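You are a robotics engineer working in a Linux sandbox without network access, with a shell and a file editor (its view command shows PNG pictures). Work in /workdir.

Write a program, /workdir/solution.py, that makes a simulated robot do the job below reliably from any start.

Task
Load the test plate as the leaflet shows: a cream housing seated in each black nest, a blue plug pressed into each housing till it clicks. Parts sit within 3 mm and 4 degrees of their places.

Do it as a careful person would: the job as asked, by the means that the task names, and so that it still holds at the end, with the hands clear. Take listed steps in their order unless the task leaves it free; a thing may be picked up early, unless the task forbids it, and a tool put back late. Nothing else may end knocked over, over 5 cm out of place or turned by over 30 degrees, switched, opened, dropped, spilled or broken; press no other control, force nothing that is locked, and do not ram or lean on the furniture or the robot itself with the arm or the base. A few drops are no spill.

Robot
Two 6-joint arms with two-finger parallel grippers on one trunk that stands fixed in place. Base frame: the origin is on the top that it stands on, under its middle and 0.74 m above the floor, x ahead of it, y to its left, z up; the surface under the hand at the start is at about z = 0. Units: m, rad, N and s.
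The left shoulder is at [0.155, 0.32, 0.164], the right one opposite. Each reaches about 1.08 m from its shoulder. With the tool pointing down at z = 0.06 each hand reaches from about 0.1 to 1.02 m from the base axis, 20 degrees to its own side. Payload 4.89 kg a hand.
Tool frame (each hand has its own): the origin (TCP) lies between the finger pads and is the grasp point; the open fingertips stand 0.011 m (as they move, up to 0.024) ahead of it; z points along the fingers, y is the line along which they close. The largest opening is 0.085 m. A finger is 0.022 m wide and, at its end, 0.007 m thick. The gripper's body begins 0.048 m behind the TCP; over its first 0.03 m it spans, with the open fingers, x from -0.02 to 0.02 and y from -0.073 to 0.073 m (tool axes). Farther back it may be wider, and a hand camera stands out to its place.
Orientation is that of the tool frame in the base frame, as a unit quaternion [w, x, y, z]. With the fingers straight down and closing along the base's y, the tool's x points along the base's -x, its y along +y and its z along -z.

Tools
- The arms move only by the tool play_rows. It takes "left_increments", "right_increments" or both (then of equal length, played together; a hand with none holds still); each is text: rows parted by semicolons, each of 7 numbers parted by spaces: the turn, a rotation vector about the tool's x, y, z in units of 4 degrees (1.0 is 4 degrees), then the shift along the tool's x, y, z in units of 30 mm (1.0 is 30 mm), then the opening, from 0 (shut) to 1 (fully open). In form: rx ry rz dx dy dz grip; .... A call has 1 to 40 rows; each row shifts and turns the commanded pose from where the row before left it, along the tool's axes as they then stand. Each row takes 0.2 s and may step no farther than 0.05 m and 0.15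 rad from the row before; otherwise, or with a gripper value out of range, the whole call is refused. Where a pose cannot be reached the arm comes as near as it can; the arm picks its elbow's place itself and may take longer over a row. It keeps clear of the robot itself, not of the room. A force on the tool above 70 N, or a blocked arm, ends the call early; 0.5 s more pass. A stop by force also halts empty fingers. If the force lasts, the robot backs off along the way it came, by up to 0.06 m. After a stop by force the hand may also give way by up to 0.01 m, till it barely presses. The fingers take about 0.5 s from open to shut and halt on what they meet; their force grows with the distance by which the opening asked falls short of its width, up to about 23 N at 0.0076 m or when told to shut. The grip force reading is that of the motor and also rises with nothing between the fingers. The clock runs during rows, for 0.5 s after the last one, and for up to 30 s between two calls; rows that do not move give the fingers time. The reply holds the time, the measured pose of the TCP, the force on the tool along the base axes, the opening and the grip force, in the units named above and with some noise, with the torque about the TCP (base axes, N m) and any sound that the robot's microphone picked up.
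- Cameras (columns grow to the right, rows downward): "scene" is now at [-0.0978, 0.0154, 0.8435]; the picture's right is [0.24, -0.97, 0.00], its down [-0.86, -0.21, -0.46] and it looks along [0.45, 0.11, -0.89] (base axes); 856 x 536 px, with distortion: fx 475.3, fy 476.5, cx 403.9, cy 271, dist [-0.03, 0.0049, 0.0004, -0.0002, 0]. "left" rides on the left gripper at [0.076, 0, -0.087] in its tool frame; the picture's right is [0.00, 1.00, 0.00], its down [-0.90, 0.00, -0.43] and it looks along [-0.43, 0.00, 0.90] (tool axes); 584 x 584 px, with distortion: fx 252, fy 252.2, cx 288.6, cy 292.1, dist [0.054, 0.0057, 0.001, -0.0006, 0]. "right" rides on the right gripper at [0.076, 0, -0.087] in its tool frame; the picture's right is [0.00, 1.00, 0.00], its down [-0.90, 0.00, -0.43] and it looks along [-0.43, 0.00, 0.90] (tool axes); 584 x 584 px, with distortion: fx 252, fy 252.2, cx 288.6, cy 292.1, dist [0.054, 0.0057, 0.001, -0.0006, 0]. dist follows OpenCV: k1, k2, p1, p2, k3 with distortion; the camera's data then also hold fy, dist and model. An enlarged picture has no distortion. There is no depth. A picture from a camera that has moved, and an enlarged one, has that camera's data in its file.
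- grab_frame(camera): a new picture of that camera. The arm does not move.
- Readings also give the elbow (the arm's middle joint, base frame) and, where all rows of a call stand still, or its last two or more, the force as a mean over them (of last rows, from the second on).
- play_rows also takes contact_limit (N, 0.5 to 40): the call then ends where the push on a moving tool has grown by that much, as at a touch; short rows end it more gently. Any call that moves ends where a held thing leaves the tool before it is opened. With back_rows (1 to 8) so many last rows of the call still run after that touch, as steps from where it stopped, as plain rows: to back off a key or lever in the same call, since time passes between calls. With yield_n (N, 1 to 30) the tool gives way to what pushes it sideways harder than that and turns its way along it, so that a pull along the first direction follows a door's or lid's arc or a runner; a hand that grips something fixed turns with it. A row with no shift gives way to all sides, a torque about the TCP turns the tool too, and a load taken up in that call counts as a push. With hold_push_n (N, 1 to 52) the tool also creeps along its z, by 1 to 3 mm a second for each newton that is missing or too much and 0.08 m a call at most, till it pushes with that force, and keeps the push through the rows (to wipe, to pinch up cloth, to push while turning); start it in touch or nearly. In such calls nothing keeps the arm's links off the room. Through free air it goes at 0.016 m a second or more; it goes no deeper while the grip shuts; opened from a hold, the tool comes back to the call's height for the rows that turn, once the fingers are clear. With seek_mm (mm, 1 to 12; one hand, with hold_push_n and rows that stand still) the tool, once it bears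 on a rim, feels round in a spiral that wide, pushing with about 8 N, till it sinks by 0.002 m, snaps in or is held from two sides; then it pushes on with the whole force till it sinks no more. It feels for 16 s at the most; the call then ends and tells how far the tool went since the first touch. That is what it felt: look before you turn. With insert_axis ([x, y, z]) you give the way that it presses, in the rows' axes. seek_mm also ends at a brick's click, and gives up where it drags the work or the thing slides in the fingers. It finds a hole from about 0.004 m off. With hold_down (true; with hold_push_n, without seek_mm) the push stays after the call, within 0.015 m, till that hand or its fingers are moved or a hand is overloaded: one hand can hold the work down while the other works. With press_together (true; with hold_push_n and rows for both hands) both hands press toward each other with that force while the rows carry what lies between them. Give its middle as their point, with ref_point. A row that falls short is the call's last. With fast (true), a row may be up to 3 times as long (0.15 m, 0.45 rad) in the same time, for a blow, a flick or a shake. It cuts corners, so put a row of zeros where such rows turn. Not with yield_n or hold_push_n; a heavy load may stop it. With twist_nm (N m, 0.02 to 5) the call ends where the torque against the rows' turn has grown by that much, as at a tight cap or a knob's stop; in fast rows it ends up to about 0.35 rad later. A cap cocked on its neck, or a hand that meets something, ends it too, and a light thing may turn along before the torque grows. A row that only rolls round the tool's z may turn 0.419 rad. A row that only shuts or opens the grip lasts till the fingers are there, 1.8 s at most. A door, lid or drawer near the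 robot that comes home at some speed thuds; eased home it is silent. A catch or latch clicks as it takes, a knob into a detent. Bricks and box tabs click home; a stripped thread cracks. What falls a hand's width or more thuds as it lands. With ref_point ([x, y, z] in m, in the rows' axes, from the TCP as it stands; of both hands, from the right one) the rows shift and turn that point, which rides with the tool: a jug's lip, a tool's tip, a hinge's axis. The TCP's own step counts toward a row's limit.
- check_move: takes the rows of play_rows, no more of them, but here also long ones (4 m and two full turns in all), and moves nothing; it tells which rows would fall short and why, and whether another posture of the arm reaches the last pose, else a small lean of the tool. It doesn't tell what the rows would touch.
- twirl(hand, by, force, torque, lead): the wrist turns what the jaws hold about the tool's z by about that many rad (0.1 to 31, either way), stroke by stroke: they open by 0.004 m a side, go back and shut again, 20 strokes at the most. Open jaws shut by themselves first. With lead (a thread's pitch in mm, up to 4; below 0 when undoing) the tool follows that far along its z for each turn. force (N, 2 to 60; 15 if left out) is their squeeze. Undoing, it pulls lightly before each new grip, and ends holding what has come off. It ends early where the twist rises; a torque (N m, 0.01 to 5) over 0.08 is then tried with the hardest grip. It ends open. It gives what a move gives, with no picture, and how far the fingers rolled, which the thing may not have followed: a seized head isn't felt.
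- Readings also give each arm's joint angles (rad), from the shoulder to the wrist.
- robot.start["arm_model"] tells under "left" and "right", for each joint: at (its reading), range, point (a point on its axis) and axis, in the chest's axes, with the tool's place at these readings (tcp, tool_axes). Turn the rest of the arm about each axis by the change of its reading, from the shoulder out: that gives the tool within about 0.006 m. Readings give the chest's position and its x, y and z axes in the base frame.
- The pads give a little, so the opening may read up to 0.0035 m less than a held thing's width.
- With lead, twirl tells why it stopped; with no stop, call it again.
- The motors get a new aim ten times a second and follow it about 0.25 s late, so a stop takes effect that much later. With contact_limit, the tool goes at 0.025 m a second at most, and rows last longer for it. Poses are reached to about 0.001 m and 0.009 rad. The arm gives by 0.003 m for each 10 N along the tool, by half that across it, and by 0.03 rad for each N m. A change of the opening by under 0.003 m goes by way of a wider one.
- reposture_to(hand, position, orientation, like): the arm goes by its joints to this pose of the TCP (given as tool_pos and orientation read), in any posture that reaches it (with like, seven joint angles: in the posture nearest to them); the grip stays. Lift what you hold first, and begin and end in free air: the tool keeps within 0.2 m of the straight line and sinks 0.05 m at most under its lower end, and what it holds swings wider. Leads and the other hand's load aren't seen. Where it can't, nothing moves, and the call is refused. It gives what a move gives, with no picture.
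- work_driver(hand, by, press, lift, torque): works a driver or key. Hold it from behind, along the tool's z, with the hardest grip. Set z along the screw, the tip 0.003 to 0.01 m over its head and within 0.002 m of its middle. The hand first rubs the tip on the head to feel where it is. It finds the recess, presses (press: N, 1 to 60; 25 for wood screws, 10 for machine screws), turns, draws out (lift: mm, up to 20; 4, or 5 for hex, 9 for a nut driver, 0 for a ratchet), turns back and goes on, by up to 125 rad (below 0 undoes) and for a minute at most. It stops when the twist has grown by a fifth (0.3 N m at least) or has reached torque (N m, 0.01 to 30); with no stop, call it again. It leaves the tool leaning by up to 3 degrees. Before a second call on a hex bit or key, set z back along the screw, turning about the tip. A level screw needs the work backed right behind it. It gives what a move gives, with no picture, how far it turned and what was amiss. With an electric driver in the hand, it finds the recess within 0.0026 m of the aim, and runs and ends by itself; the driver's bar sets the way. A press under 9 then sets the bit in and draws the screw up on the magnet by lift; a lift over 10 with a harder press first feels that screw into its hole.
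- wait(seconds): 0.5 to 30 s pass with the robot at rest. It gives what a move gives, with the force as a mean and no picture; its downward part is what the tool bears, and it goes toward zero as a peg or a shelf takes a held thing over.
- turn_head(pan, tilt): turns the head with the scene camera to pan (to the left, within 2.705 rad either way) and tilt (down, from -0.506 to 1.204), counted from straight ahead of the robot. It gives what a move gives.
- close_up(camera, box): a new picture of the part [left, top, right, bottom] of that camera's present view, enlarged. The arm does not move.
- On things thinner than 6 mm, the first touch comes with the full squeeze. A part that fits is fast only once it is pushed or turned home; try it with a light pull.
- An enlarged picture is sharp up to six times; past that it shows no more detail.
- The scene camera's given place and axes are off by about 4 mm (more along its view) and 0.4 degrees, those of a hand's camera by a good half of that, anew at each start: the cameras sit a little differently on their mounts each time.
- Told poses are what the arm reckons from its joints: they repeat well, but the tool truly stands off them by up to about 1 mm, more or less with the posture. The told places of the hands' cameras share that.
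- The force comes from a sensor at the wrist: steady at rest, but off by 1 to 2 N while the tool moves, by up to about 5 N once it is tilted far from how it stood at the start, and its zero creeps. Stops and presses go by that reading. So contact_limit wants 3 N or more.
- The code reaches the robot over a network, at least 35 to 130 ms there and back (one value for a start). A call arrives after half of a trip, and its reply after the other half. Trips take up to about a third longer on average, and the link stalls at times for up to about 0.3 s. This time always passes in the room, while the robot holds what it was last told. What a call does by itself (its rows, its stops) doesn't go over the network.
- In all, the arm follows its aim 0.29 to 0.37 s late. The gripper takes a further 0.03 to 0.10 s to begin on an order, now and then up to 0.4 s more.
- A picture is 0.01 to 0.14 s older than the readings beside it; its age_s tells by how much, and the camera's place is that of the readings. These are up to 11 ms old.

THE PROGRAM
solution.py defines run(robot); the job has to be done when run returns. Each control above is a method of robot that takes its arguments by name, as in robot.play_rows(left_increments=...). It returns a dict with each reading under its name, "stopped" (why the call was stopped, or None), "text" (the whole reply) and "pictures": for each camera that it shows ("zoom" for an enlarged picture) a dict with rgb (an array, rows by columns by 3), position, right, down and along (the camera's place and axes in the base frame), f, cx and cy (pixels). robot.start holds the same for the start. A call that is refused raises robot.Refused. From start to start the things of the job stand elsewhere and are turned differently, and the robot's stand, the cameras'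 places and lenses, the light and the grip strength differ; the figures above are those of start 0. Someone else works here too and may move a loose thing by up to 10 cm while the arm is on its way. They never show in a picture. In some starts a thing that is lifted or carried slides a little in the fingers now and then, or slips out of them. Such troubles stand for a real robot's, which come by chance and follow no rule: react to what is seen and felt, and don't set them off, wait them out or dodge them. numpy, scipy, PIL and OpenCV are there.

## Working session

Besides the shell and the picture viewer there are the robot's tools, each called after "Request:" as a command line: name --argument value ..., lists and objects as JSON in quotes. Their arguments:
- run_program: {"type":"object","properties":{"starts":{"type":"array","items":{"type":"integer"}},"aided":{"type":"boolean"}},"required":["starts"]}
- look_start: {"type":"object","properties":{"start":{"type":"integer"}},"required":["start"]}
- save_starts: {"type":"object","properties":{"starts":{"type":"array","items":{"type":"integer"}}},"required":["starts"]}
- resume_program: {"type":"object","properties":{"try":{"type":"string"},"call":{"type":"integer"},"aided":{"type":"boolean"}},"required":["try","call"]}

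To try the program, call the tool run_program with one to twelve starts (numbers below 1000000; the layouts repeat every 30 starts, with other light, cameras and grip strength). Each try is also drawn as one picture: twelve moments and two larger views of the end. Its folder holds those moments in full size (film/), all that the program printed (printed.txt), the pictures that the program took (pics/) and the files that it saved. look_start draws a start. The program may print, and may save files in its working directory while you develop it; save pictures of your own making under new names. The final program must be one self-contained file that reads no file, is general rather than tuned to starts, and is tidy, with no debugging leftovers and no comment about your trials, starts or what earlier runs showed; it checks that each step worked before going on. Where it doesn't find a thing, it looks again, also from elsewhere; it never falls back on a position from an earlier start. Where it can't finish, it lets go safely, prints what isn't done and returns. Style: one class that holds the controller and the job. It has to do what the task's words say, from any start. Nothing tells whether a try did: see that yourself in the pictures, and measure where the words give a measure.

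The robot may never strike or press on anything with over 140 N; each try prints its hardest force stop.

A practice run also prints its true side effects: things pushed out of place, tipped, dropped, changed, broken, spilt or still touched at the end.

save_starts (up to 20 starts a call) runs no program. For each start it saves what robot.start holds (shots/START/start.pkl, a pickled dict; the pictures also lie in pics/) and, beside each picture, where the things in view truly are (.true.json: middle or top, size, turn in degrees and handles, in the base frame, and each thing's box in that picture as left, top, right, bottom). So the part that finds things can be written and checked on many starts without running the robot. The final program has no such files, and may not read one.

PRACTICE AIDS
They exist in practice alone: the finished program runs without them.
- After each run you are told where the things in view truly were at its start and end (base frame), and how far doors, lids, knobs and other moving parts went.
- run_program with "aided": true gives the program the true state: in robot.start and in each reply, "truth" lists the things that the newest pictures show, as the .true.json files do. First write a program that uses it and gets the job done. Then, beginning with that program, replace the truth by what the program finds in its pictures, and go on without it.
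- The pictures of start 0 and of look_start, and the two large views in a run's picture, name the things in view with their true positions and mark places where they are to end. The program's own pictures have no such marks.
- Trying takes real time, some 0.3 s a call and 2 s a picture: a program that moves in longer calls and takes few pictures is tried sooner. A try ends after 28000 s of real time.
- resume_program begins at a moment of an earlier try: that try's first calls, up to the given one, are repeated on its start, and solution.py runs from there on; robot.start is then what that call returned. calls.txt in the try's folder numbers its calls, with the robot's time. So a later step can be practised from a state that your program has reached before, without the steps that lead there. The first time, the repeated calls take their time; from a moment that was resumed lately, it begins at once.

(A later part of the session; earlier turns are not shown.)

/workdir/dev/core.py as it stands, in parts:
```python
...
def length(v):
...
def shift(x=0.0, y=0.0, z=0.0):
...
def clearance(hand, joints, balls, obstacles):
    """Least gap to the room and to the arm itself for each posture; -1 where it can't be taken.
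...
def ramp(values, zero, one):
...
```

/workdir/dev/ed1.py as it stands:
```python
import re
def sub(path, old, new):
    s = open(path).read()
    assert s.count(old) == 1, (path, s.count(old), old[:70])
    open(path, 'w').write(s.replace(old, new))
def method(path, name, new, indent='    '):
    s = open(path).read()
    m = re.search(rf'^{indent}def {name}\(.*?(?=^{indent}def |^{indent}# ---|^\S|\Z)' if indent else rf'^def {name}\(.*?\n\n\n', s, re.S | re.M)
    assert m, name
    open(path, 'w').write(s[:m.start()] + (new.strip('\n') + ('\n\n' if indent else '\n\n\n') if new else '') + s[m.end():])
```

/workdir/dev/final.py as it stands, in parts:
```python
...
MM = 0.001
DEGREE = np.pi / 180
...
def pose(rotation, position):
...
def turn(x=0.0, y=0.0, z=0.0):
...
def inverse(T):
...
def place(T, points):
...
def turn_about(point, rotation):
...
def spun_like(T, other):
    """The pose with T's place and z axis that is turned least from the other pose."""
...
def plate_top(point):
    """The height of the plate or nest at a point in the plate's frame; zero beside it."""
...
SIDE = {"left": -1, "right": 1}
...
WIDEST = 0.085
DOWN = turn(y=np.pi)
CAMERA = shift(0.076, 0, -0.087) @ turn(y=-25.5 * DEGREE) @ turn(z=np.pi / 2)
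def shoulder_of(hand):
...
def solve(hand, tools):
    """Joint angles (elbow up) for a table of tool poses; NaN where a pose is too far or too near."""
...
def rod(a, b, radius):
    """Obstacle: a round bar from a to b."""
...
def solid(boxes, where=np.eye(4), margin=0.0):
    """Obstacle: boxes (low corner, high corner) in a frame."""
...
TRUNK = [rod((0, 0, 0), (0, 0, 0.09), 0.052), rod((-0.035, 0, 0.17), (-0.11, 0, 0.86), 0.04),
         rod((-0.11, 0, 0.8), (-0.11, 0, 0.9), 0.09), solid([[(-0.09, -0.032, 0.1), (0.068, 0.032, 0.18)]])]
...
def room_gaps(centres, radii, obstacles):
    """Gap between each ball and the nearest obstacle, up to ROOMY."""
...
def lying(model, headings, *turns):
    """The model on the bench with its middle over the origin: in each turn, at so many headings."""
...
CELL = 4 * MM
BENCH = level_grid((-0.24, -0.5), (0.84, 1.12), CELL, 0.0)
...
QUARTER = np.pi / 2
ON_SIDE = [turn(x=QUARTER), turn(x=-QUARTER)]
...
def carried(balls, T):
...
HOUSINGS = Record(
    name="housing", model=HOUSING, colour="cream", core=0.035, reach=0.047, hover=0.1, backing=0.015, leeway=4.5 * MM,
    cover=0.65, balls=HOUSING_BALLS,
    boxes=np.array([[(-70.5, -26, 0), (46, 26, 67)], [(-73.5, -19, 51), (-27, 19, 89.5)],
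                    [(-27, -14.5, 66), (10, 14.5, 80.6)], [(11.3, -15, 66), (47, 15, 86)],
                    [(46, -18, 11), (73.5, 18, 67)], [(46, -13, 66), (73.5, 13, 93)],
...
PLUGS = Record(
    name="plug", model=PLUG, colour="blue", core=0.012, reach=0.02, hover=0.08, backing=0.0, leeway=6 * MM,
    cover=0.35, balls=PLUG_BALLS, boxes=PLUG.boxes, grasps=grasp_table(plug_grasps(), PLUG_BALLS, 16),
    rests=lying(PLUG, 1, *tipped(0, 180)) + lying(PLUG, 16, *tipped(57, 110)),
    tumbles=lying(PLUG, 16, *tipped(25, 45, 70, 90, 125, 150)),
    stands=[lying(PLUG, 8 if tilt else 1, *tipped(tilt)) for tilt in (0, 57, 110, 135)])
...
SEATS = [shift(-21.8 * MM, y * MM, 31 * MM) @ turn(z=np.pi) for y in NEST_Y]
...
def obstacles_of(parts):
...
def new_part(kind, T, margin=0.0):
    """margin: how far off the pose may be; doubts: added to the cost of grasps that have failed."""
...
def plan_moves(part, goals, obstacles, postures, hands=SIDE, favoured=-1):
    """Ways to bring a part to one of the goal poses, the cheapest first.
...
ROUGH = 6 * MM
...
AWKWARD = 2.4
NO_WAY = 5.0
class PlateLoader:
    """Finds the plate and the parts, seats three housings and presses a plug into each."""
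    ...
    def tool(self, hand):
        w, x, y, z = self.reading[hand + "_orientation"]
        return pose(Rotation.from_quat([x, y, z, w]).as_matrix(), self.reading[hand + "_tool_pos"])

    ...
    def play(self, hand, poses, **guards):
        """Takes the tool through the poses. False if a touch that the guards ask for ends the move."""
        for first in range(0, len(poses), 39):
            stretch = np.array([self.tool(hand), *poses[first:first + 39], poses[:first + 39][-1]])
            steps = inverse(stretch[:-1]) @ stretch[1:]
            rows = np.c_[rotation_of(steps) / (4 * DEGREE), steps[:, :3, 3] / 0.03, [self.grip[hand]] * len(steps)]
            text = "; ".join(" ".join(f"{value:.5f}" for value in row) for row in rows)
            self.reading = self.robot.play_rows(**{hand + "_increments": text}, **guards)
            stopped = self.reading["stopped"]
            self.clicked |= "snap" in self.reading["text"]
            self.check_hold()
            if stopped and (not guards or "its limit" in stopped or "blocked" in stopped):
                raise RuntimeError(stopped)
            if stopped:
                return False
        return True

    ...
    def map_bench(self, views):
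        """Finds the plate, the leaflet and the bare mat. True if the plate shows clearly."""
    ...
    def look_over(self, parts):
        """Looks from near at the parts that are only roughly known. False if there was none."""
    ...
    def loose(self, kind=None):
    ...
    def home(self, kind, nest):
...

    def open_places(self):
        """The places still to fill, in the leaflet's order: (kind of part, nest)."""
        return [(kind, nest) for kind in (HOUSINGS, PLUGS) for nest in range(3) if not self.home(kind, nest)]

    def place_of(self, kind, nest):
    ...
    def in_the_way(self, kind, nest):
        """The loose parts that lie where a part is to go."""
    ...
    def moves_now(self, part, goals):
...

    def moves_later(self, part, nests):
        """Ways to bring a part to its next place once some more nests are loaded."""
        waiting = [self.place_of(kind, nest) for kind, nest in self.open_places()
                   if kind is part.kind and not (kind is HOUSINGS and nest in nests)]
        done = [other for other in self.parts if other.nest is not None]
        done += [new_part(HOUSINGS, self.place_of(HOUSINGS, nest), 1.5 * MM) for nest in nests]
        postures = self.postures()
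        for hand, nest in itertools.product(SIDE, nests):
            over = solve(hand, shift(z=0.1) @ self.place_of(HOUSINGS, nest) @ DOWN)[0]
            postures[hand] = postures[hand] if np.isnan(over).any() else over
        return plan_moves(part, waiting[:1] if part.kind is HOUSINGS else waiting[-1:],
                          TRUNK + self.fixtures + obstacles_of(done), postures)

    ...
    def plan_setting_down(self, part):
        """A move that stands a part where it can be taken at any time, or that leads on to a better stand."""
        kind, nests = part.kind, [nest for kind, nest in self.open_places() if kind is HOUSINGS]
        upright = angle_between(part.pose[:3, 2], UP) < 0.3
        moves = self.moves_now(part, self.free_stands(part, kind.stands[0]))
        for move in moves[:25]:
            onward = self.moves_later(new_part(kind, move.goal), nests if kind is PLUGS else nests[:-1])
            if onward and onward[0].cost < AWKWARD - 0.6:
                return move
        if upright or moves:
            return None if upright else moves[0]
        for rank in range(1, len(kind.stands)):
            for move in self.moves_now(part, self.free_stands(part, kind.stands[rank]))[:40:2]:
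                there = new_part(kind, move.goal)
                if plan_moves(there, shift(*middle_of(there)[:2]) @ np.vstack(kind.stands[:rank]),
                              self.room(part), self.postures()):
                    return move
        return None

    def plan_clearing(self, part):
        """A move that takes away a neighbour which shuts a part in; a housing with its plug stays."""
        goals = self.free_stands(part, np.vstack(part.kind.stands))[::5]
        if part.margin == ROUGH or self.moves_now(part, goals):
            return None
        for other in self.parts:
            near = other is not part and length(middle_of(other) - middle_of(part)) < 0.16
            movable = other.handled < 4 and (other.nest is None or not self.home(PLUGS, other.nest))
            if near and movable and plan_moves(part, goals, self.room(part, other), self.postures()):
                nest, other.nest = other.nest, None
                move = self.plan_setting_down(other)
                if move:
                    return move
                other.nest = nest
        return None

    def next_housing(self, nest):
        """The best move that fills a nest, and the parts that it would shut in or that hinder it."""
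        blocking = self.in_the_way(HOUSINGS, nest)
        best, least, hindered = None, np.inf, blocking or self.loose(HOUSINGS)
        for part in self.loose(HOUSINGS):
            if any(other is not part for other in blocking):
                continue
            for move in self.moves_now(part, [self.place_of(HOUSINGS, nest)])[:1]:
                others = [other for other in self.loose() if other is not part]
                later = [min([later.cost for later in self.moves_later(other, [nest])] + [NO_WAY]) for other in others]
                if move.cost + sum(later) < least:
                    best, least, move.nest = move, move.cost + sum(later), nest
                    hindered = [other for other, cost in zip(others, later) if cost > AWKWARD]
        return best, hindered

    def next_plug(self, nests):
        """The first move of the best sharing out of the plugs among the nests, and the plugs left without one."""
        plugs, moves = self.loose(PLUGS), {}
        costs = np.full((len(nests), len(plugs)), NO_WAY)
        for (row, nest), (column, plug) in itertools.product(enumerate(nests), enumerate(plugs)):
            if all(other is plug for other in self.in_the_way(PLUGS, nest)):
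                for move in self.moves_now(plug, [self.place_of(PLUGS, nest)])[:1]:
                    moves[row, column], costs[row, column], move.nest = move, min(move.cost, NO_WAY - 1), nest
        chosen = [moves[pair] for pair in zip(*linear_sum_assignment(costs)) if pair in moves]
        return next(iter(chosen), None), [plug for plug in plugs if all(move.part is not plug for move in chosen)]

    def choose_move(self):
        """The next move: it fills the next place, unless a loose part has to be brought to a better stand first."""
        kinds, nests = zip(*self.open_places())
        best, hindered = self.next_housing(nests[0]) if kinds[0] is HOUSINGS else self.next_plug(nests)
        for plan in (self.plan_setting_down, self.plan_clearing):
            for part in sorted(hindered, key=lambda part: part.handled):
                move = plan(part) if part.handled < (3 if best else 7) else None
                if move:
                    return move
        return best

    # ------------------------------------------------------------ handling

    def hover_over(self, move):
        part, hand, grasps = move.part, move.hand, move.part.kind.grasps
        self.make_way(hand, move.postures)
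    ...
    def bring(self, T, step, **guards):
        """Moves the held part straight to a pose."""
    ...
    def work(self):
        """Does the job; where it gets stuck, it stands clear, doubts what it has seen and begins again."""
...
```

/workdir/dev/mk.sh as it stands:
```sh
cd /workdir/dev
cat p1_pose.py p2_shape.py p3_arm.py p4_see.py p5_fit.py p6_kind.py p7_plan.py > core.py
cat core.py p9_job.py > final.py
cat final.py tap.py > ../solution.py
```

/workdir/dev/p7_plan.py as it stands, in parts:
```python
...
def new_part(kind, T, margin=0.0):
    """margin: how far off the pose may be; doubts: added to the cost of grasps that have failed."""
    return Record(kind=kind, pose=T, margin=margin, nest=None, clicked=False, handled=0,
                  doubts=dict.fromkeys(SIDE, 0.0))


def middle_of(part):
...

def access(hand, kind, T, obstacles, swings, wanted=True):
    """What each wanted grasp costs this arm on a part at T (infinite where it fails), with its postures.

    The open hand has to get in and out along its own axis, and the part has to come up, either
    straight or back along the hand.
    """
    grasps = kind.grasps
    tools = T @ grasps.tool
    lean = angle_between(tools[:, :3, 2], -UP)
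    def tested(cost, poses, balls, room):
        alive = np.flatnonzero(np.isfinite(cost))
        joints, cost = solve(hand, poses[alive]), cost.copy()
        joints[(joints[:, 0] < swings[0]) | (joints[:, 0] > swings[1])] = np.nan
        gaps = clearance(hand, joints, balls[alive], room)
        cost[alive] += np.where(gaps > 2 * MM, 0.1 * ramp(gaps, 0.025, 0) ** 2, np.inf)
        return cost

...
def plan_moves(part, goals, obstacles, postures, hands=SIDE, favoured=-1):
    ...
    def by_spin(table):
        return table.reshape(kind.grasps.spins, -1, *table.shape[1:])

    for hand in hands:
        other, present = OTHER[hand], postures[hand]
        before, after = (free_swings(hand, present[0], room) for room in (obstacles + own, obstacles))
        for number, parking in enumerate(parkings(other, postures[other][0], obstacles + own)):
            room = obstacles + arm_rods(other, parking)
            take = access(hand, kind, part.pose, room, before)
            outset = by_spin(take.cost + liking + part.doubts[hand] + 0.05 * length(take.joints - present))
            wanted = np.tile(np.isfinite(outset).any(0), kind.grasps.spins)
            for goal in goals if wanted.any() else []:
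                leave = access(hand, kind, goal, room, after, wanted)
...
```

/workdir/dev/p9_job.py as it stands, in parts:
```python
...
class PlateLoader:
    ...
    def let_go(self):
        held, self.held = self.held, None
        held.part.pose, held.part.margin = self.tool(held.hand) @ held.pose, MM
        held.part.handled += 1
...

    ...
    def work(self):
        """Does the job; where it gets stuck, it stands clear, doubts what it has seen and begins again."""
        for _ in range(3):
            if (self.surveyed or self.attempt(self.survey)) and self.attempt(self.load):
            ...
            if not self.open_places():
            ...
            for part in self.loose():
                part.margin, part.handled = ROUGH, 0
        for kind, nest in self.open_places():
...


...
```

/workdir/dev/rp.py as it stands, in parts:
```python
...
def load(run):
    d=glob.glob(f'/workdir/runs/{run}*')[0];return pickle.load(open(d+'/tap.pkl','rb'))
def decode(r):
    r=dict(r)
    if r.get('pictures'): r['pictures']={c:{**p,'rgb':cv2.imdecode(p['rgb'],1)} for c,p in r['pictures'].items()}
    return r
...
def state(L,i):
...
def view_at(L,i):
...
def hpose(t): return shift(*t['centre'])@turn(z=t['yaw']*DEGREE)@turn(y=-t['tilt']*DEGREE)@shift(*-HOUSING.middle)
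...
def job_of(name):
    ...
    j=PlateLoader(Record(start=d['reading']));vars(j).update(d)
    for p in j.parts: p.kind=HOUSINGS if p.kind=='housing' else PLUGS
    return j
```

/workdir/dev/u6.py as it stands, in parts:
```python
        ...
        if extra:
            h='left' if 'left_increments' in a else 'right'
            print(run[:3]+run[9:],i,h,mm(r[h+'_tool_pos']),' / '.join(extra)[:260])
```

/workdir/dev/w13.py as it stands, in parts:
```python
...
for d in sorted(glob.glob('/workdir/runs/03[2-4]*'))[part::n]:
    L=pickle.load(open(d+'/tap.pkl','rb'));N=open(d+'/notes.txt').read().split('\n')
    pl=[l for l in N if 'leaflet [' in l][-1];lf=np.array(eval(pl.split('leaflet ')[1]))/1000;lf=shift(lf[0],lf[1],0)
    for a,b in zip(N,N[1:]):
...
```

```bash
cd /workdir/dev; cat pb.py; echo ------; cat pb2.py; echo -----; cat lay.py | head -40; ls ../shots | tr '\n' ' '
```

```text
# plug bench: all zoomed plug views with truth
from rp import *
import os,glob
def plug_cases(pattern='02[04]*'):
    f='/tmp/pb_%s.pkl'%abs(hash(pattern)) ; f='/tmp/pb.pkl'
    if os.path.exists(f): return pickle.load(open(f,'rb'))
    out=[]
    for d in sorted(glob.glob('/workdir/runs/'+pattern)):
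        run=os.path.basename(d); L=load(run)
        for i,(n,a,r) in enumerate(L):
            if n!='close_up': continue
            v=view_at(L,i); st=state(L,i); held=st[v.cam+'_opening']<0.025
            ts=[t for t in v.truth if t['name']=='test plug']
            if not ts: continue
            t=min(ts,key=(lambda t:length(v.tool[:3,3]-t['centre'])) if held else (lambda t:length(project(v,np.array([t['centre']]))[0][0]-np.array(v.rgb.shape[1::-1])/2)))
            v.colours={'blue':v.colours['blue']}; v.truth=None
            out.append(Record(run=run,i=i,v=v,t=t,held=held))
        _M.clear() if '_M' in globals() else None
    pickle.dump(out,open(f,'wb')); return out
if __name__=='__main__':
    C=plug_cases(); print(len(C),sum(c.held for c in C))
    for held in (False,True):
        rings={}
        for c in C:
            if c.held!=held or (not held and c.t['tilt']>1): continue
            T0=shift(*c.t['centre'])@shift(z=-.013)
            ray=unit(np.array(c.t['centre'])-c.v.eye); a=unit(np.cross(ray,(0.3,0.5,0.1))); F=pose(np.c_[a,np.cross(ray,a),ray],(0,0,0))
            T,ag=fit(PLUG,T0,[c.v],((.15 if held else 1e-4),)*3+(.01,.01,1e-5),WIDE,'blue',F)
            if ag<0.6: continue
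            p,ac,off,cl,px=find_edges(PLUG,T,c.v,1.0*MM,None)
            loc=place(inverse(T),p)/MM; al=ac@T[:3,:3]; rad=unit(loc*(1,1,0)); w=(al*rad).sum(1)
            for k in range(len(p)):
                if cl[k]>0.5 and abs(w[k])>0.8: rings.setdefault((round(loc[k,2]*2)/2,round(length(loc[k,:2])*2)/2),[]).append(off[k]/MM/w[k])
        print('held' if held else 'hover',{k:(len(x),round(float(np.median(x)),2)) for k,x in sorted(rings.items()) if len(x)>40})
------
from rp import *
import os,sys
ims=[]
for run in ('032_start85','030_start49'):
    L=load(run);G=[i for i,(n,a,r) in enumerate(L) if n=='grab_frame'][:6]
    views=[view_at(L,i) for i in G]
    starts = [shift(0.35, 0.3) @ turn(z=yaw) for yaw in np.arange(-40, 41, 4) * DEGREE]
    start, match = best_of(search(NEST_TOPS, starts, views, "black", (0.3, 0.6)))
    print(run,mm(start[:2,3]),heading(start)/DEGREE,match)
    bv=best_views(PLATE,start,views,2);print([ [v is w for w in views].index(True) for v in bv])
    for old in (0,1):
        if old:
            for v in views: v.tones=np.log(cv2.GaussianBlur(v.rgb.astype(np.float32), (0, 0), 0.8) + 30)
        T,a=fit(PLATE,start,bv,LEVEL,(10, 8, 6, 4, 3, 3, 2));print(old,mm(T[:2,3]),a)
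        if not old: ims+=[overlay(v,[(PLATE,T,(255,0,0))],1) for v in bv]
        T,a=fit(PLATE,shift(0.355,0.415),bv,LEVEL,(4, 3, 3, 2));print('  from truth',mm(T[:2,3]),a)
cv2.imwrite('a.png',np.hstack([cv2.resize(i,(584,584)) for i in ims])[...,::-1])
-----
import json,pickle,numpy as np
def things(s):
    T={}
    for c in ('scene','left','right'):
        for t in json.load(open(f'/workdir/shots/{s}/pics/000_{c}.true.json'))['things']:
            T[(t['name'],tuple(t['centre']))]=t
    return [T[k] for k in sorted(T)]
if __name__=='__main__':
  for s in range(30):
    o=[]
    for t in things(s):
        c=t['centre'];n={'valve housing':'H','test plug':'p','leaflet':'L','pocket tray':'T'}.get(t['name'],t['name'])
        o.append(f"{n}({c[0]*1000:.0f},{c[1]*1000:.0f}"+(f",{t['yaw']:.0f}" if n!='p' else '')+(f",t{t['tilt']}" if t['tilt']>2 else '')+")")
    print(s,' '.join(o))
0 1 10 11 12 13 14 15 16 17 18 19 2 20 21 22 23 24 25 26 27 28 29 3 4 5 6 7 8 9 
```

```bash
cd /workdir/dev; cat > mkst.py <<'EOF'
# post-survey states with true part poses, one per layout
exec(open('rp.py').read())
import os
best={}
for d in sorted(glob.glob('/workdir/runs/03[1-8]*')):
    if os.path.exists(d+'/tap.pkl') and os.path.exists(d+'/notes.txt') and 'leaflet [' in open(d+'/notes.txt').read(): best[int(d.split('start')[1])%30]=d
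os.makedirs('lay',exist_ok=True)
for k in sorted(best)[int(sys.argv[1])::2]:
    L=pickle.load(open(best[k]+'/tap.pkl','rb'))
    N=open(best[k]+'/notes.txt').read().split('\n');last=int([l for l in N if 'leaflet [' in l][-1].split()[0][1:])
    I=[i for i,(n,a,r) in enumerate(L[:last+1]) if n=='grab_frame'];views=[view_at(L,i) for i in I]
    j=PlateLoader(Record(start=state(L,I[-1])));j.surveyed=j.map_bench(views)
    T={}
    for v in views:
        for t in v.truth:
            if t['name'] in('valve housing','test plug') and not any(length(np.subtract(t['centre'],c))<.01 for c in T): T[tuple(t['centre'])]=t
    parts=[('housing',hpose(t)) if 'valve' in t['name'] else ('plug',shift(*t['centre'])@shift(z=-.013)) for t in T.values()]
    d={a:v for a,v in vars(j).items() if a!='robot'};d['reading']={a:v for a,v in d['reading'].items() if a not in('pictures','truth')};d['true']=parts
    pickle.dump(d,open(f'lay/{k}.pkl','wb'));print(k,best[k][14:],j.surveyed,len(parts),flush=True)
EOF
(python mkst.py 0 & python mkst.py 1; wait) | sort -n | tr '\n' ';'
```

```text
0 032_start90 True 6;1 032_start91 True 6;2 032_start92 True 6;3 033_start93 True 6;4 033_start94 True 6;5 033_start95 True 6;6 033_start96 True 6;7 036_start97 True 6;8 033_start98 True 6;9 033_start99 True 6;10 036_start100 True 6;11 033_start101 True 6;12 033_start102 True 6;13 034_start103 True 6;14 036_start104 True 6;15 034_start105 True 6;16 034_start106 True 6;17 034_start107 True 6;18 034_start108 True 6;19 034_start109 True 6;20 036_start110 True 6;21 034_start111 True 6;22 034_start112 True 6;23 034_start113 True 6;24 034_start114 True 6;25 032_start85 True 6;26 032_start86 True 6;27 032_start87 True 6;28 031_start88 True 6;29 038_start119 True 6;
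```

```bash
cd /workdir/dev; cat > dry.py <<'EOF'
# dry.py SRC OUT SEEDS(a:b) DROP(0/1) [layouts]: planner-only simulation with noisy poses
import sys,pickle,time,io,contextlib
exec(open(sys.argv[1]).read())
def mm(v): return np.round(np.asarray(v)*1000).astype(int).tolist()
class Kin:
    class Refused(Exception): pass
    def __init__(s,r): s.start=s.r=dict(r);s.n=0
    def play_rows(s,**a):
        s.n+=1
        h='left' if 'left_increments' in a else 'right';w,x,y,z=s.r[h+'_orientation'];T=pose(Rotation.from_quat([x,y,z,w]).as_matrix(),s.r[h+'_tool_pos'])
        for row in a[h+'_increments'].split(';'):
            v=np.array(row.split(),float);T=T@pose(turn(*v[:3]*4*DEGREE)[:3,:3],v[3:6]*.03)
        x,y,z,w=Rotation.from_matrix(T[:3,:3]).as_quat()
        s.r={**s.r,h+'_orientation':[w,x,y,z],h+'_tool_pos':T[:3,3],h+'_opening':max(v[6]*WIDEST,s.width),'stopped':None,'text':''};return s.r
    width=0
class Dry(PlateLoader):
    def noisy(s,T,kind,xy,z,deg,dz=0):
        c=place(T,kind.model.middle);n=s.rng.normal
        return shift(n()*xy*MM,n()*xy*MM,(n()*z+dz)*MM)@turn_about(c,n(size=3)*deg*DEGREE)@T
    def look(s,camera): return Record(eye=(s.tool(camera)@CAMERA)[:3,3])
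    def search_parts(s):
        for p in s.lost: p.pose,p.margin,p.nest=s.noisy(p.true,p.kind,1.5,2,2),ROUGH,None;s.parts.append(p)
        s.lost=[]
    def find_again(s,p,c):
        p.pose,p.margin=s.noisy(p.true,p.kind,.6,.6,.5),MM
    def measure_placed(s,p,v): p.pose=p.true;return p.pose,1
    def is_in_place(s,p,v): return True
    def measure_held(s,v,needed=True): s.held.part.pose=s.tool(s.held.hand)@s.held.pose
    def take_hold(s,m):
        s.robot.width=m.part.kind.grasps.width[m.first]-MM;s.true_gap(m);super().take_hold(m)
    def true_gap(s,m):
        G=m.part.kind.grasps;b=carried(G.open[m.first],m.part.pose@G.tool[m.first])
        g=room_gaps(b[:,:3],b[:,3],s.fixtures+[solid(p.kind.boxes,p.true) for p in s.parts if p is not m.part]).min()
        if g<0: s.log.append(f'gap{g*1000:.0f}')
    def let_go(s):
        s.robot.width=0;p=s.held.part;super().let_go();p.true=p.pose
        if s.seating is not None:
            n=s.rng.normal;p.true=s.plate@SEATS[s.seating]@shift(n()*.7*MM-.3*MM,n()*.8*MM)@turn(z=n()*.4*DEGREE);p.pose=shift(n()*.5*MM-.9*MM,n()*.4*MM)@p.true
        s.seating=None
    seating=None
    def seat_housing(s,nest,v): s.seating=nest;s.bring(s.place_of(HOUSINGS,nest),.02)
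    def press_plug(s,nest,v): s.bring(spun_like(s.place_of(PLUGS,nest),s.tool(s.held.hand)@s.held.pose),.02);s.held.part.clicked=True
    def choose_move(s):
        s.depth+=1
        try: m=super().choose_move()
        finally: s.depth-=1
        if not s.depth: s.log.append('-' if m is None else f"{m.hand[0]}{m.part.kind.name[0].upper()}{'*' if m.nest is None else m.nest}:{m.cost:.1f}")
        return m
    depth=0
    def play(s,hand,poses,**g):
        if s.falling:
            s.falling=False;k=max(1,int(s.rng.uniform(0,1)*len(poses)));super().play(hand,poses[:k])
            p=s.held.part;p.true=s.landing(p,place(s.tool(hand)@s.held.pose,p.kind.model.middle));s.lost.append(p)
            s.log.append(f'DROP{p.kind.name[0]}{mm(place(p.true,p.kind.model.middle))}up{np.round(p.true[2,:3],1).tolist()}'.replace(' ',''))
            s.robot.width=0;return super().play(hand,[s.tool(hand)])
        return super().play(hand,poses,**g)
    falling=False
    def travel(s,hand,goal):
        if s.held:
            s.carries+=1;s.falling=s.carries==s.dropat
        try: super().travel(hand,goal)
        finally: s.falling=False
    def landing(s,p,c):
        kind,rng=p.kind,s.rng;room=TRUNK+s.fixtures+[solid(o.kind.boxes,o.true) for o in s.parts if o is not p]+[rod(shoulder_of(h)*(1,1,0),shoulder_of(h),.075) for h in SIDE]
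        pts=kind.model.edges[::3,:3]
        for k in range(5000):
            if kind is HOUSINGS: R=[turn(),turn(y=-10.5*DEGREE),*ON_SIDE,turn(y=QUARTER)][rng.choice(5,p=[.15,.15,.32,.32,.06])]
            else: R=turn(y=rng.choice([0,57,110,180],p=[.15,.45,.35,.05])*DEGREE)
            spot=c[:2]+rng.normal(size=2)*((.03 if kind is HOUSINGS else .05)+k*1e-4)
            T=shift(*spot)@turn(z=rng.uniform(0,6.3))@lying(kind.model,1,R)[0];top=plate_top(place(inverse(s.plate),(*spot,0)));T=shift(z=top)@T
            cell=np.int32((spot[::-1]-BENCH[0,0,1::-1])/CELL)
            if top<.035 and s.allowed[tuple(cell)] and room_gaps(place(T,pts),0,room).min()>-.5*MM: return T
def one(k,seed,drop):
    d=pickle.load(open(f'/workdir/dev/lay/{k}.pkl','rb'));true=d.pop('true');j=Dry(Kin(d['reading']));vars(j).update(d)
    j.rng=np.random.default_rng([k,seed]);j.log=[];j.lost=[];j.carries=0;j.dropat=j.rng.integers(1,7) if drop else -1;j.parts=[];j.mats={}
    for n,T in true:
        kind=HOUSINGS if n=='housing' else PLUGS;p=new_part(kind,j.noisy(T,kind,1.6,3,1.5 if kind is HOUSINGS else 3,-3),ROUGH);p.true=T;j.parts.append(p)
    j.parts=[j.parts[i] for i in j.rng.permutation(6)]
    t=time.process_time();o=io.StringIO()
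    with contextlib.redirect_stdout(o): j.work()
    if j.open_places():
        d={a:v for a,v in vars(j).items() if a in vars(PlateLoader(j.robot)) and a!='robot'};d['parts']=[Record(**{**vars(p),'kind':p.kind.name}) for p in j.parts]
        pickle.dump(d,open(f'/workdir/dev/st_dry_{k}_{seed}.pkl','wb'))
    return f"{'FAIL' if j.open_places() else 'ok'} {k} {seed} {time.process_time()-t:.0f}s {' '.join(j.log)} | {o.getvalue().strip().replace(chr(10),'; ').replace('setback: ','')[:200]}"
if __name__=='__main__':
    a,b=map(int,sys.argv[3].split(':'))
    for seed in range(a,b):
        for k in map(int,sys.argv[5].split(',')) if len(sys.argv)>5 else range(30):
            print(one(k,seed,int(sys.argv[4])),file=open(sys.argv[2],'a'),flush=True)
EOF
rm -f d0.log; cp final.py old/f_a.py; (timeout 550 python dry.py old/f_a.py d0.log 0:4 0 29 & timeout 550 python dry.py old/f_a.py d0.log 4:8 0 29; wait); cat d0.log
```

```text
ok 29 4 35s lH0:0.2 lH1:0.6 lP*:2.2 lH2:0.3 lP0:0.4 lP1:1.0 lP2:0.3 | 
ok 29 5 38s lH0:0.2 lH1:0.3 lP*:1.8 lH2:0.3 lP0:1.0 lP1:0.4 lP2:0.4 | 
ok 29 0 89s lH0:0.2 lH1:0.4 lH2:0.3 lP0:1.8 lP0:0.6 lP1:1.1 - - lP2:2.3 - - lP2:2.8 | the plug can't be taken as planned; the plug can't be taken as planned
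ok 29 6 36s lH0:0.3 lH1:0.3 lP*:2.0 lH2:0.3 lP0:1.0 lP1:0.4 lP2:0.4 | 
ok 29 1 39s lH0:0.2 lH1:0.3 lP*:1.7 lH2:0.4 lP0:0.4 lP1:0.4 lP2:1.0 | 
ok 29 7 38s lH0:0.2 lH1:0.3 lP*:2.0 lH2:0.3 lP0:0.4 lP1:1.0 lP2:0.4 | 
ok 29 2 40s lH0:0.2 lH1:0.3 lP*:1.8 lH2:0.3 lP0:0.4 lP1:1.0 lP2:0.4 | 
ok 29 3 30s lH0:0.2 lH1:0.3 lP*:1.9 lH2:0.3 lP0:0.3 lP1:0.5 lP2:1.0 | 
```

```bash
cd /workdir/dev; cat > e43.py <<'EOF'
exec(open('ed1.py').read())
method('p9_job.py','moves_later','''
    def cost_later(self, part, nests):
        """What it will cost to bring a part to its next place once some more nests are loaded, with room to spare."""
        waiting = [shift(z=0.01) @ self.place_of(kind, nest) for kind, nest in self.open_places()
                   if kind is part.kind and not (kind is HOUSINGS and nest in nests)]
        done = [new_part(other.kind, other.pose, 5 * MM) for other in self.parts if other.nest is not None]
        done += [new_part(HOUSINGS, self.place_of(HOUSINGS, nest), 5 * MM) for nest in nests]
        postures = self.postures()
        for hand, nest in itertools.product(SIDE, nests):
            over = solve(hand, shift(z=0.1) @ self.place_of(HOUSINGS, nest) @ DOWN)[0]
            postures[hand] = postures[hand] if np.isnan(over).any() else over
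        moves = plan_moves(part, waiting[:1] if part.kind is HOUSINGS else waiting[-1:],
                           TRUNK + self.fixtures + obstacles_of(done), postures)
        return moves[0].cost if moves else NO_WAY
''')
sub('p9_job.py','''            onward = self.moves_later(new_part(kind, move.goal), nests if kind is PLUGS else nests[:-1])
            if onward and onward[0].cost < AWKWARD - 0.6:
''','''            if self.cost_later(new_part(kind, move.goal), nests if kind is PLUGS else nests[:-1]) < AWKWARD - 0.6:
''')
method('p9_job.py','next_housing','''
    def next_housing(self, nests):
        """The best move that fills the first of the nests, and the parts that hinder it or would be shut in."""
        blocking = self.in_the_way(HOUSINGS, nests[0])
        moves = [move for part in self.loose(HOUSINGS) if all(other is part for other in blocking)
                 for move in self.moves_now(part, [self.place_of(HOUSINGS, nests[0])])[:1]]
        if not moves:
            return None, blocking or self.loose(HOUSINGS)
        later = {id(part): self.cost_later(part, nests if part.kind is PLUGS else nests[:1]) for part in self.loose()}
        best = min(moves, key=lambda move: move.cost - later[id(move.part)])
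        best.nest = nests[0]
        return best, [part for part in self.loose() if part is not best.part and later[id(part)] > AWKWARD]
''')
sub('p9_job.py','''        """The first move of the best sharing out of the plugs among the nests, and the plugs left without one."""
''','''        """The hardest move of the best sharing out of the plugs among the nests, and the plugs left without one."""
''')
sub('p9_job.py','''        return next(iter(chosen), None), [plug for plug in plugs if all(move.part is not plug for move in chosen)]
''','''        return (max(chosen, key=lambda move: move.cost, default=None),
                [plug for plug in plugs if all(move.part is not plug for move in chosen)])
''')
method('p9_job.py','choose_move','''
    def choose_move(self):
        """The next move: it fills the next place, unless a loose part has to be brought to a better stand first."""
        nests = self.open_nests(HOUSINGS)
        best, hindered = self.next_housing(nests) if nests else self.next_plug(self.open_nests(PLUGS))
        hindered = [part for part in hindered if part.handled < (3 if best else 7)]
        for plan in (self.plan_setting_down, self.plan_clearing):
            for part in sorted(hindered, key=lambda part: part.handled):
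                move = plan(part)
                if move:
                    return move
            if self.look_over(hindered):
                return self.choose_move()
        return best
''')
sub('p9_job.py','''    def open_places(self):
        """The places still to fill, in the leaflet's order: (kind of part, nest)."""
        return [(kind, nest) for kind in (HOUSINGS, PLUGS) for nest in range(3) if not self.home(kind, nest)]
''','''    def open_nests(self, kind):
        return [nest for nest in range(3) if not self.home(kind, nest)]

    def open_places(self):
        """The places still to fill, in the leaflet's order: (kind of part, nest)."""
        return [(kind, nest) for kind in (HOUSINGS, PLUGS) for nest in self.open_nests(kind)]
''')
sub('p9_job.py','''        kind, nests = part.kind, [nest for kind, nest in self.open_places() if kind is HOUSINGS]
''','''        kind, nests = part.kind, self.open_nests(HOUSINGS)
''')
sub('p9_job.py','''        waiting = [shift(z=0.01) @ self.place_of(kind, nest) for kind, nest in self.open_places()
                   if kind is part.kind and not (kind is HOUSINGS and nest in nests)]
''','''        waiting = [shift(z=0.01) @ self.place_of(part.kind, nest) for nest in self.open_nests(part.kind)
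                   if part.kind is PLUGS or nest not in nests]
''')
sub('p9_job.py','''        if part.margin == ROUGH or self.moves_now(part, goals):
''','''        if self.moves_now(part, goals):
''')
EOF
python e43.py; sh mk.sh; python lint.py | tail -1;  rm -f d1.log; cp final.py old/f_b.py; (timeout 570 python dry.py old/f_b.py d1.log 0:1 0 29,28,27,26,25,24,23,22,21,20,19,18,17,16,15 & timeout 570 python dry.py old/f_b.py d1.log 0:1 0 0,1,2,3,4,5,6,7,8,9,10,11,12,13,14; wait); sort -k2 -n d1.log
```

```text
0 long 0
ok 0 0 24s rH0:0.5 lH1:0.4 rH2:0.3 lP1:1.3 lP0:0.4 lP2:0.3 | 
ok 1 0 27s rH0:0.3 rH1:0.9 lH2:0.3 lP0:0.4 lP2:0.4 lP1:0.4 | 
ok 2 0 19s lH0:0.3 lH1:0.4 lH2:0.3 rP2:0.9 lP0:0.5 lP1:0.4 | 
ok 3 0 21s rH0:0.4 rH1:0.4 lH2:0.3 lP1:0.4 rP0:0.4 rP2:0.3 | 
ok 4 0 36s rP*:0.6 lH*:0.7 lH0:0.8 lH1:0.7 lH2:0.6 lP0:1.0 rP2:0.7 rP1:0.4 | 
ok 5 0 27s rP*:0.8 lH0:0.4 lH1:0.5 lH2:0.4 lP2:0.5 lP1:0.4 lP0:0.4 | 
ok 6 0 37s lH*:3.6 lH0:0.4 lH1:0.3 lH2:0.2 lP0:1.1 rP2:0.6 lP1:0.4 | 
ok 7 0 24s rH0:0.4 rH1:0.4 lH2:0.3 rP0:0.5 lP2:0.4 rP1:0.4 | 
ok 8 0 22s rH0:0.4 rH1:0.3 lH2:0.3 lP0:0.5 lP1:0.4 lP2:0.3 | 
ok 9 0 28s rH0:0.4 rH1:0.4 lH2:0.3 lP1:1.0 lP0:0.6 lP2:0.6 | 
ok 10 0 31s rH0:0.7 lH1:0.4 lH2:0.2 lP0:1.1 lP1:0.4 lP2:0.2 | 
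ok 11 0 27s lH0:1.6 lH1:0.4 lH2:0.2 rP1:1.3 lP0:0.5 rP2:0.7 | 
ok 12 0 24s rH0:0.3 lH1:0.5 lH2:0.2 rP0:0.5 rP1:0.4 lP2:0.3 | 
ok 13 0 27s rH0:0.7 lH1:0.6 lH2:0.2 lP2:0.3 lP0:0.3 lP1:0.3 | 
ok 14 0 43s lH*:1.0 lH0:0.8 lH1:1.9 lH2:0.2 lP0:1.0 lP2:0.5 rP1:0.3 | 
ok 15 0 25s lH0:0.8 lH1:0.6 lH2:1.7 lP0:1.1 lP2:0.5 lP1:0.4 | 
ok 16 0 28s rH0:0.2 lH1:0.3 lH2:0.3 lP0:0.9 lP1:0.4 lP2:0.3 | 
ok 17 0 41s rP*:0.8 lH0:0.6 lH1:0.4 lH2:0.2 rP2:0.7 lP0:0.7 lP1:0.5 | 
ok 18 0 30s rH0:0.2 rH1:0.4 lH2:0.3 rP0:1.1 lP1:0.4 lP2:0.3 | 
ok 19 0 25s lH0:0.3 lH1:0.4 lH2:0.2 rP2:0.6 lP1:0.5 lP0:0.4 | 
ok 20 0 23s rH0:0.6 rH1:1.6 lH2:0.3 lP1:0.4 lP0:0.4 lP2:0.3 | 
ok 21 0 30s rH0:1.6 lH1:0.3 rH2:0.3 rP1:1.1 rP0:0.5 lP2:0.4 | 
ok 22 0 34s lH*:0.9 lH0:0.8 lH1:0.7 lH2:1.2 lP0:1.1 rP1:0.6 rP2:0.3 | 
ok 23 0 30s rH0:0.4 rH1:0.4 lH2:0.3 lP2:1.7 rP0:0.9 lP1:0.3 | 
ok 24 0 23s rH0:0.3 rH1:0.3 rH2:0.4 rP0:0.7 rP2:0.4 rP1:0.3 | 
ok 25 0 30s lH0:0.5 lH1:0.4 lH2:0.2 rP1:0.9 lP0:0.7 rP2:0.5 | 
ok 26 0 26s rH0:0.4 rH1:0.3 rH2:0.3 rP1:0.5 lP2:0.5 lP0:0.4 | 
ok 27 0 23s rH0:0.4 lH1:0.4 lH2:0.3 lP1:0.5 lP0:0.4 lP2:0.3 | 
ok 28 0 26s lP*:1.3 lH0:0.3 lH1:0.3 lH2:0.3 lP2:1.1 lP1:0.6 lP0:0.4 | 
ok 29 0 27s lP*:1.5 lH0:0.3 lH1:0.4 lH2:0.3 lP1:1.0 lP0:0.5 lP2:0.4 | 
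```

```bash
cd /workdir/dev; ps aux | grep dry.py | head -3; for d in ../runs/03[1236]_start*; do s=${d##*start}; n=$(grep -c "> None" $d/notes.txt); k=$(grep -c -E "slipped|INJECTED" $d/notes.txt); [ $k = 0 ] && [ $n != 0 ] && echo "layout $((s%30)): $(grep '> None' $d/notes.txt | awk '{printf "%s ", $5}')"; done | sort -k2 -n | tr '\n' ';'
rm -f d2.log; (nohup python dry.py old/f_b.py d2.log 1:3 1 > /dev/null 2>d2a.err &) ; (nohup python dry.py old/f_b.py d2.log 3:5 1 >/dev/null 2>d2b.err &); sleep 2
```

```text
agent    12313  0.0  0.0   4320  2676 ?        S    07:37   0:00 grep dry.py
layout 4: housing ;layout 6: housing ;layout 10: plug ;layout 14: housing ;layout 17: plug ;layout 28: plug ;layout 29: plug ;
```

```bash
cd /workdir/dev; cat > e44.py <<'EOF'
exec(open('ed1.py').read())
sub('p7_plan.py','''    """margin: how far off the pose may be; doubts: added to the cost of grasps that have failed."""
    return Record(kind=kind, pose=T, margin=margin, nest=None, clicked=False, handled=0,
                  doubts=dict.fromkeys(SIDE, 0.0))
''','''    """A housing or plug at a pose that may be off by the margin.

    slack: how much closer than usual the hand may pass to things to take it.
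    doubts: added to the cost of grasps that have failed.
    """
    return Record(kind=kind, pose=T, margin=margin, nest=None, clicked=False, handled=0, slack=0.0,
                  doubts=dict.fromkeys(SIDE, 0.0))
''')
sub('p7_plan.py','def access(hand, kind, T, obstacles, swings, wanted=True):','def access(hand, kind, T, obstacles, swings, wanted=True, slack=0.0):')
sub('p7_plan.py','gaps = clearance(hand, joints, balls[alive], room)\n        cost[alive] += np.where(gaps > 2 * MM, 0.1 * ramp(gaps, 0.025, 0) ** 2, np.inf)','gaps = clearance(hand, joints, balls[alive] - (0, 0, 0, slack), room)\n        cost[alive] += np.where(gaps > 2 * MM, 0.1 * ramp(gaps, 0.025, 0) ** 2, np.inf)')
sub('p7_plan.py','take = access(hand, kind, part.pose, room, before)','take = access(hand, kind, part.pose, room, before, slack=part.slack)')
sub('p9_job.py','part.margin, part.handled = ROUGH, 0','part.margin, part.handled, part.slack = ROUGH, 0, part.slack + 3 * MM')
sub('p9_job.py','held.part.pose, held.part.margin = self.tool(held.hand) @ held.pose, MM','held.part.pose, held.part.margin, held.part.slack = self.tool(held.hand) @ held.pose, MM, 0.0')
sub('p9_job.py','''        """Does the job; where it gets stuck, it stands clear, doubts what it has seen and begins again."""
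''','''        """Does the job. Where it gets stuck, it stands clear, looks anew and tries with less room round the hand."""
''')
sub('rp.py',"    for p in j.parts: p.kind=","    for p in j.parts: p.slack=0.0\n    for p in j.parts: p.kind=")
EOF
python e44.py; sh mk.sh; cat > w15.py <<'EOF'
exec(open('rp.py').read())
import time
for name in sys.argv[1:]:
    j=job_of(name);j.look_over=lambda parts:False
    for p in j.parts: p.margin=MM;p.handled=0
    out=[]
    for sl in (0,3,6):
        for p in j.loose(): p.slack=sl*MM
        t=time.time();nests=[p.nest for p in j.parts];m=j.choose_move()
        out.append(f"{sl}: "+('none' if m is None else f"{m.hand} {m.part.kind.name}{mm(middle_of(m.part))}>{m.nest} {m.cost:.1f}")+f" {time.time()-t:.0f}s")
        for p,n in zip(j.parts,nests): p.nest=n
    print(name,*out,sep=' | ',flush=True)
EOF
timeout 560 python w15.py 034_start105_99 034_start109_277 034_start112_76 034_start108_112; cat d2.log
```

```text
034_start105_99 | 0: none 4s | 3: none 5s | 6: none 4s
034_start109_277 | 0: none 12s | 3: none 11s | 6: left plug[475.1, 521.8, 13.9]>None 2.5 10s
034_start112_76 | 0: none 10s | 3: none 10s | 6: none 11s
034_start108_112 | 0: left housing[580.0, 439.7, 51.8]>0 0.2 15s | 3: left housing[580.0, 439.7, 51.8]>0 0.2 14s | 6: left housing[580.0, 439.7, 51.8]>0 0.2 18s
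ok 0 3 65s rH0:0.5 lH1:0.4 rH2:0.3 lP1:1.2 DROPp[263,8,25]up[0.0,0.0,1.0] lH*:0.1 rP*:0.6 rH1:0.3 rP0:0.4 lP1:0.4 lP2:0.3 | the plug has slipped out
ok 0 1 95s rH0:0.5 lH1:0.4 rH2:0.3 rP0:0.9 DROPp[193,-11,24]up[-0.9,0.0,-0.3] rH*:0.2 lP*:1.7 lP*:2.3 lH2:0.2 lP*:2.0 lP1:0.4 lP0:0.3 lP2:0.3 | the plug has slipped out
ok 1 3 46s rH0:0.3 rH1:0.6 lH2:0.3 DROPh[473,74,74]up[-1.0,0.0,0.0] rH*:3.9 rH2:1.0 lP2:0.4 lP0:0.4 lP1:0.4 | the housing has slipped out
```

```bash
sleep 570; cd /workdir/dev; cut -c1-210 d2.log; cat d2a.err d2b.err
```

```text
ok 0 3 65s rH0:0.5 lH1:0.4 rH2:0.3 lP1:1.2 DROPp[263,8,25]up[0.0,0.0,1.0] lH*:0.1 rP*:0.6 rH1:0.3 rP0:0.4 lP1:0.4 lP2:0.3 | the plug has slipped out
ok 0 1 95s rH0:0.5 lH1:0.4 rH2:0.3 rP0:0.9 DROPp[193,-11,24]up[-0.9,0.0,-0.3] rH*:0.2 lP*:1.7 lP*:2.3 lH2:0.2 lP*:2.0 lP1:0.4 lP0:0.3 lP2:0.3 | the plug has slipped out
ok 1 3 46s rH0:0.3 rH1:0.6 lH2:0.3 DROPh[473,74,74]up[-1.0,0.0,0.0] rH*:3.9 rH2:1.0 lP2:0.4 lP0:0.4 lP1:0.4 | the housing has slipped out
ok 1 1 54s rH0:0.3 rH1:0.8 lH2:0.3 lP1:0.4 DROPp[468,17,15]up[-0.8,0.0,0.5] lP0:2.2 lP1:0.4 lP2:0.3 | the plug has slipped out
FAIL 2 3 64s lH0:0.4 lH1:0.3 lH2:0.3 rP2:0.9 lP0:0.7 lP1:0.6 DROPp[472,508,13]up[0.0,0.0,1.0] lP1:1.1 - - - | the plug has slipped out; the plug can't be taken as planned; not done: no plug in nest 2
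ok 2 1 45s lH0:0.4 lH1:0.3 DROPh[203,650,52]up[0.0,0.0,1.0] lH1:1.3 lH2:0.3 lP*:1.5 lP0:0.5 lP2:0.4 lP1:0.4 | the housing has slipped out
ok 3 1 34s rH0:0.4 lH1:0.6 lH2:0.2 rP0:0.6 rP1:0.4 rP2:0.3 DROPp[476,-22,15]up[-0.8,0.0,0.5] lP2:1.6 | the plug has slipped out
ok 3 3 74s rH0:0.4 lH1:0.3 DROPh[295,60,56]up[0.0,-1.0,0.0] rH*:0.7 lH*:2.9 rH*:3.7 rH1:0.3 lH2:0.3 rP0:0.5 rP1:0.4 rP2:0.3 | the housing has slipped out
ok 4 1 79s lH*:0.6 lH0:0.8 lH1:0.7 DROPh[313,532,85]up[-1.0,0.0,0.0] lH*:1.1 lH*:3.1 rH1:0.5 lH2:0.3 lP0:1.3 rP2:0.6 lP1:0.5 | the housing has slipped out
ok 4 3 72s lH*:0.7 lH0:0.8 DROPh[256,497,80]up[0.2,0.0,1.0] rH*:1.5 lH*:0.6 lH0:0.8 rH1:0.7 lH2:0.5 lP0:1.2 rP2:0.7 lP1:0.6 | the housing has slipped out
ok 5 1 59s lH0:0.3 DROPh[301,533,56]up[0.0,1.0,0.0] lH*:0.7 lH*:2.9 lH*:3.1 lH0:0.4 lH1:0.9 lH2:0.2 rP2:0.7 lP0:0.5 lP1:0.4 | the housing has slipped out
ok 5 3 48s rP*:0.7 lH0:0.4 lH1:0.3 lH2:0.2 lP2:0.4 lP1:0.4 DROPp[287,243,27]up[-0.8,0.0,0.5] rP1:1.5 lP0:0.4 | the plug has slipped out
ok 6 1 38s lH*:3.6 DROPh[253,566,62]up[0.2,0.0,1.0] lH0:0.4 lH1:0.3 lH2:0.2 lP0:1.0 rP2:0.6 lP1:0.4 | the housing has slipped out
ok 6 3 39s lH*:3.5 DROPh[469,140,52]up[0.0,0.0,1.0] lH0:0.4 lH1:0.3 lH2:0.2 lP0:1.1 rP2:0.6 lP1:0.4 | the housing has slipped out
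ok 7 1 30s rH0:0.4 rH1:0.6 lH2:0.3 lP0:0.4 rP1:0.4 lP2:0.3 DROPp[275,-94,15]up[-0.8,0.0,0.5] lP2:1.7 | the plug has slipped out
ok 7 3 69s rH0:0.4 rH1:0.5 lH2:0.3 rP1:0.4 rP0:0.4 DROPp[211,-43,27]up[-0.8,0.0,0.5] rP*:1.2 rP2:2.0 lP0:0.4 | the plug has slipped out
ok 8 1 58s rH0:0.4 lH1:0.6 rH2:0.3 rP0:0.4 rP1:0.3 rP2:0.3 DROPp[285,-44,27]up[-0.8,0.0,0.5] lP*:2.2 rP2:1.5 | the plug has slipped out
ok 9 1 76s rH0:0.3 rH1:0.4 DROPh[299,125,80]up[0.2,0.0,1.0] rH1:0.6 lH2:0.3 lP*:0.9 lP*:0.5 lP*:0.3 lP0:0.4 lP1:0.3 lP2:0.3 | the housing has slipped out
FAIL 8 3 130s rH0:0.4 rH1:0.3 lH2:0.3 rP0:0.5 DROPp[397,170,24]up[-0.9,0.0,-0.3] lP1:0.3 lP2:0.3 - - - | the plug has slipped out; not done: no plug in nest 1
ok 10 1 49s rH0:0.6 rH1:0.4 lH2:0.3 rP0:1.6 lP1:0.4 lP2:0.2 DROPp[430,-123,12]up[-0.9,0.0,-0.3] lP*:2.2 lP2:2.0 | the plug has slipped out
ok 11 1 40s lH0:1.7 lH1:0.5 DROPh[315,424,104]up[-1.0,0.0,0.0] lH*:3.7 lH1:1.1 lH2:0.2 rP1:1.2 lP0:0.7 rP2:0.6 | the housing has slipped out
ok 9 3 53s rH0:0.4 rH1:0.4 lH2:0.3 lP0:0.6 lP1:0.6 DROPp[455,54,15]up[-0.8,0.0,0.5] rP*:2.3 lP2:2.2 lP1:0.7 | the plug has slipped out
ok 12 1 30s rH0:0.3 lH1:0.4 lH2:0.2 lP1:0.5 lP0:0.5 lP2:0.3 DROPp[184,-95,15]up[-0.8,0.0,0.5] rP2:1.3 | the plug has slipped out
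ok 13 1 28s rH0:0.8 rH1:0.4 lH2:0.3 lP1:0.4 lP0:0.3 lP2:0.3 DROPp[364,-95,27]up[-0.8,0.0,0.5] lP2:1.4 | the plug has slipped out
ok 10 3 56s rH0:0.6 DROPh[135,339,73]up[-1.0,0.0,0.0] rH*:1.6 lH*:4.2 lH0:0.2 lH1:0.4 lH2:0.2 lP1:1.6 lP0:0.3 lP2:0.3 | the housing has slipped out
ok 11 3 30s lH0:1.8 DROPh[286,527,80]up[0.2,0.0,1.0] lH0:0.8 lH1:0.4 lH2:0.2 rP1:1.2 lP0:0.6 rP2:0.5 | the housing has slipped out
ok 14 1 47s lH*:0.8 DROPh[393,618,74]up[-1.0,0.0,0.0] lH*:0.8 lH*:4.1 lH0:0.7 lH1:1.9 lH2:0.5 lP0:1.0 lP2:0.6 rP1:0.4 | the housing has slipped out
ok 15 1 46s lH0:0.8 lH1:0.6 lH2:1.8 lP0:1.2 lP1:0.6 DROPp[226,203,24]up[-0.9,0.0,-0.3] lP*:2.9 rP*:2.2 lP1:1.6 lP2:0.4 | the plug has slipped out
```

```bash
cd /workdir/dev; pgrep -fa dry.py | cut -c60-160; wc -l d2.log; grep FAIL d2.log | cut -c1-230; ls st_dry*
```

```text
orkcell-venv/bin/python3.13 dry.py old/f_b.py d2.log 1:3 1
orkcell-venv/bin/python3.13 dry.py old/f_b.py d2.log 3:5 1
55 d2.log
FAIL 2 3 64s lH0:0.4 lH1:0.3 lH2:0.3 rP2:0.9 lP0:0.7 lP1:0.6 DROPp[472,508,13]up[0.0,0.0,1.0] lP1:1.1 - - - | the plug has slipped out; the plug can't be taken as planned; not done: no plug in nest 2
FAIL 8 3 130s rH0:0.4 rH1:0.3 lH2:0.3 rP0:0.5 DROPp[397,170,24]up[-0.9,0.0,-0.3] lP1:0.3 lP2:0.3 - - - | the plug has slipped out; not done: no plug in nest 1
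FAIL 19 3 63s lH0:0.3 lH1:0.8 lH2:0.2 rP2:0.6 lP0:0.5 lP1:0.3 DROPp[395,253,27]up[-0.8,0.0,0.5] - - lP*:2.4 - | the plug has slipped out; the plug can't be taken as planned; not done: no plug in nest 2
st_dry_19_3.pkl
st_dry_2_3.pkl
st_dry_8_3.pkl
```

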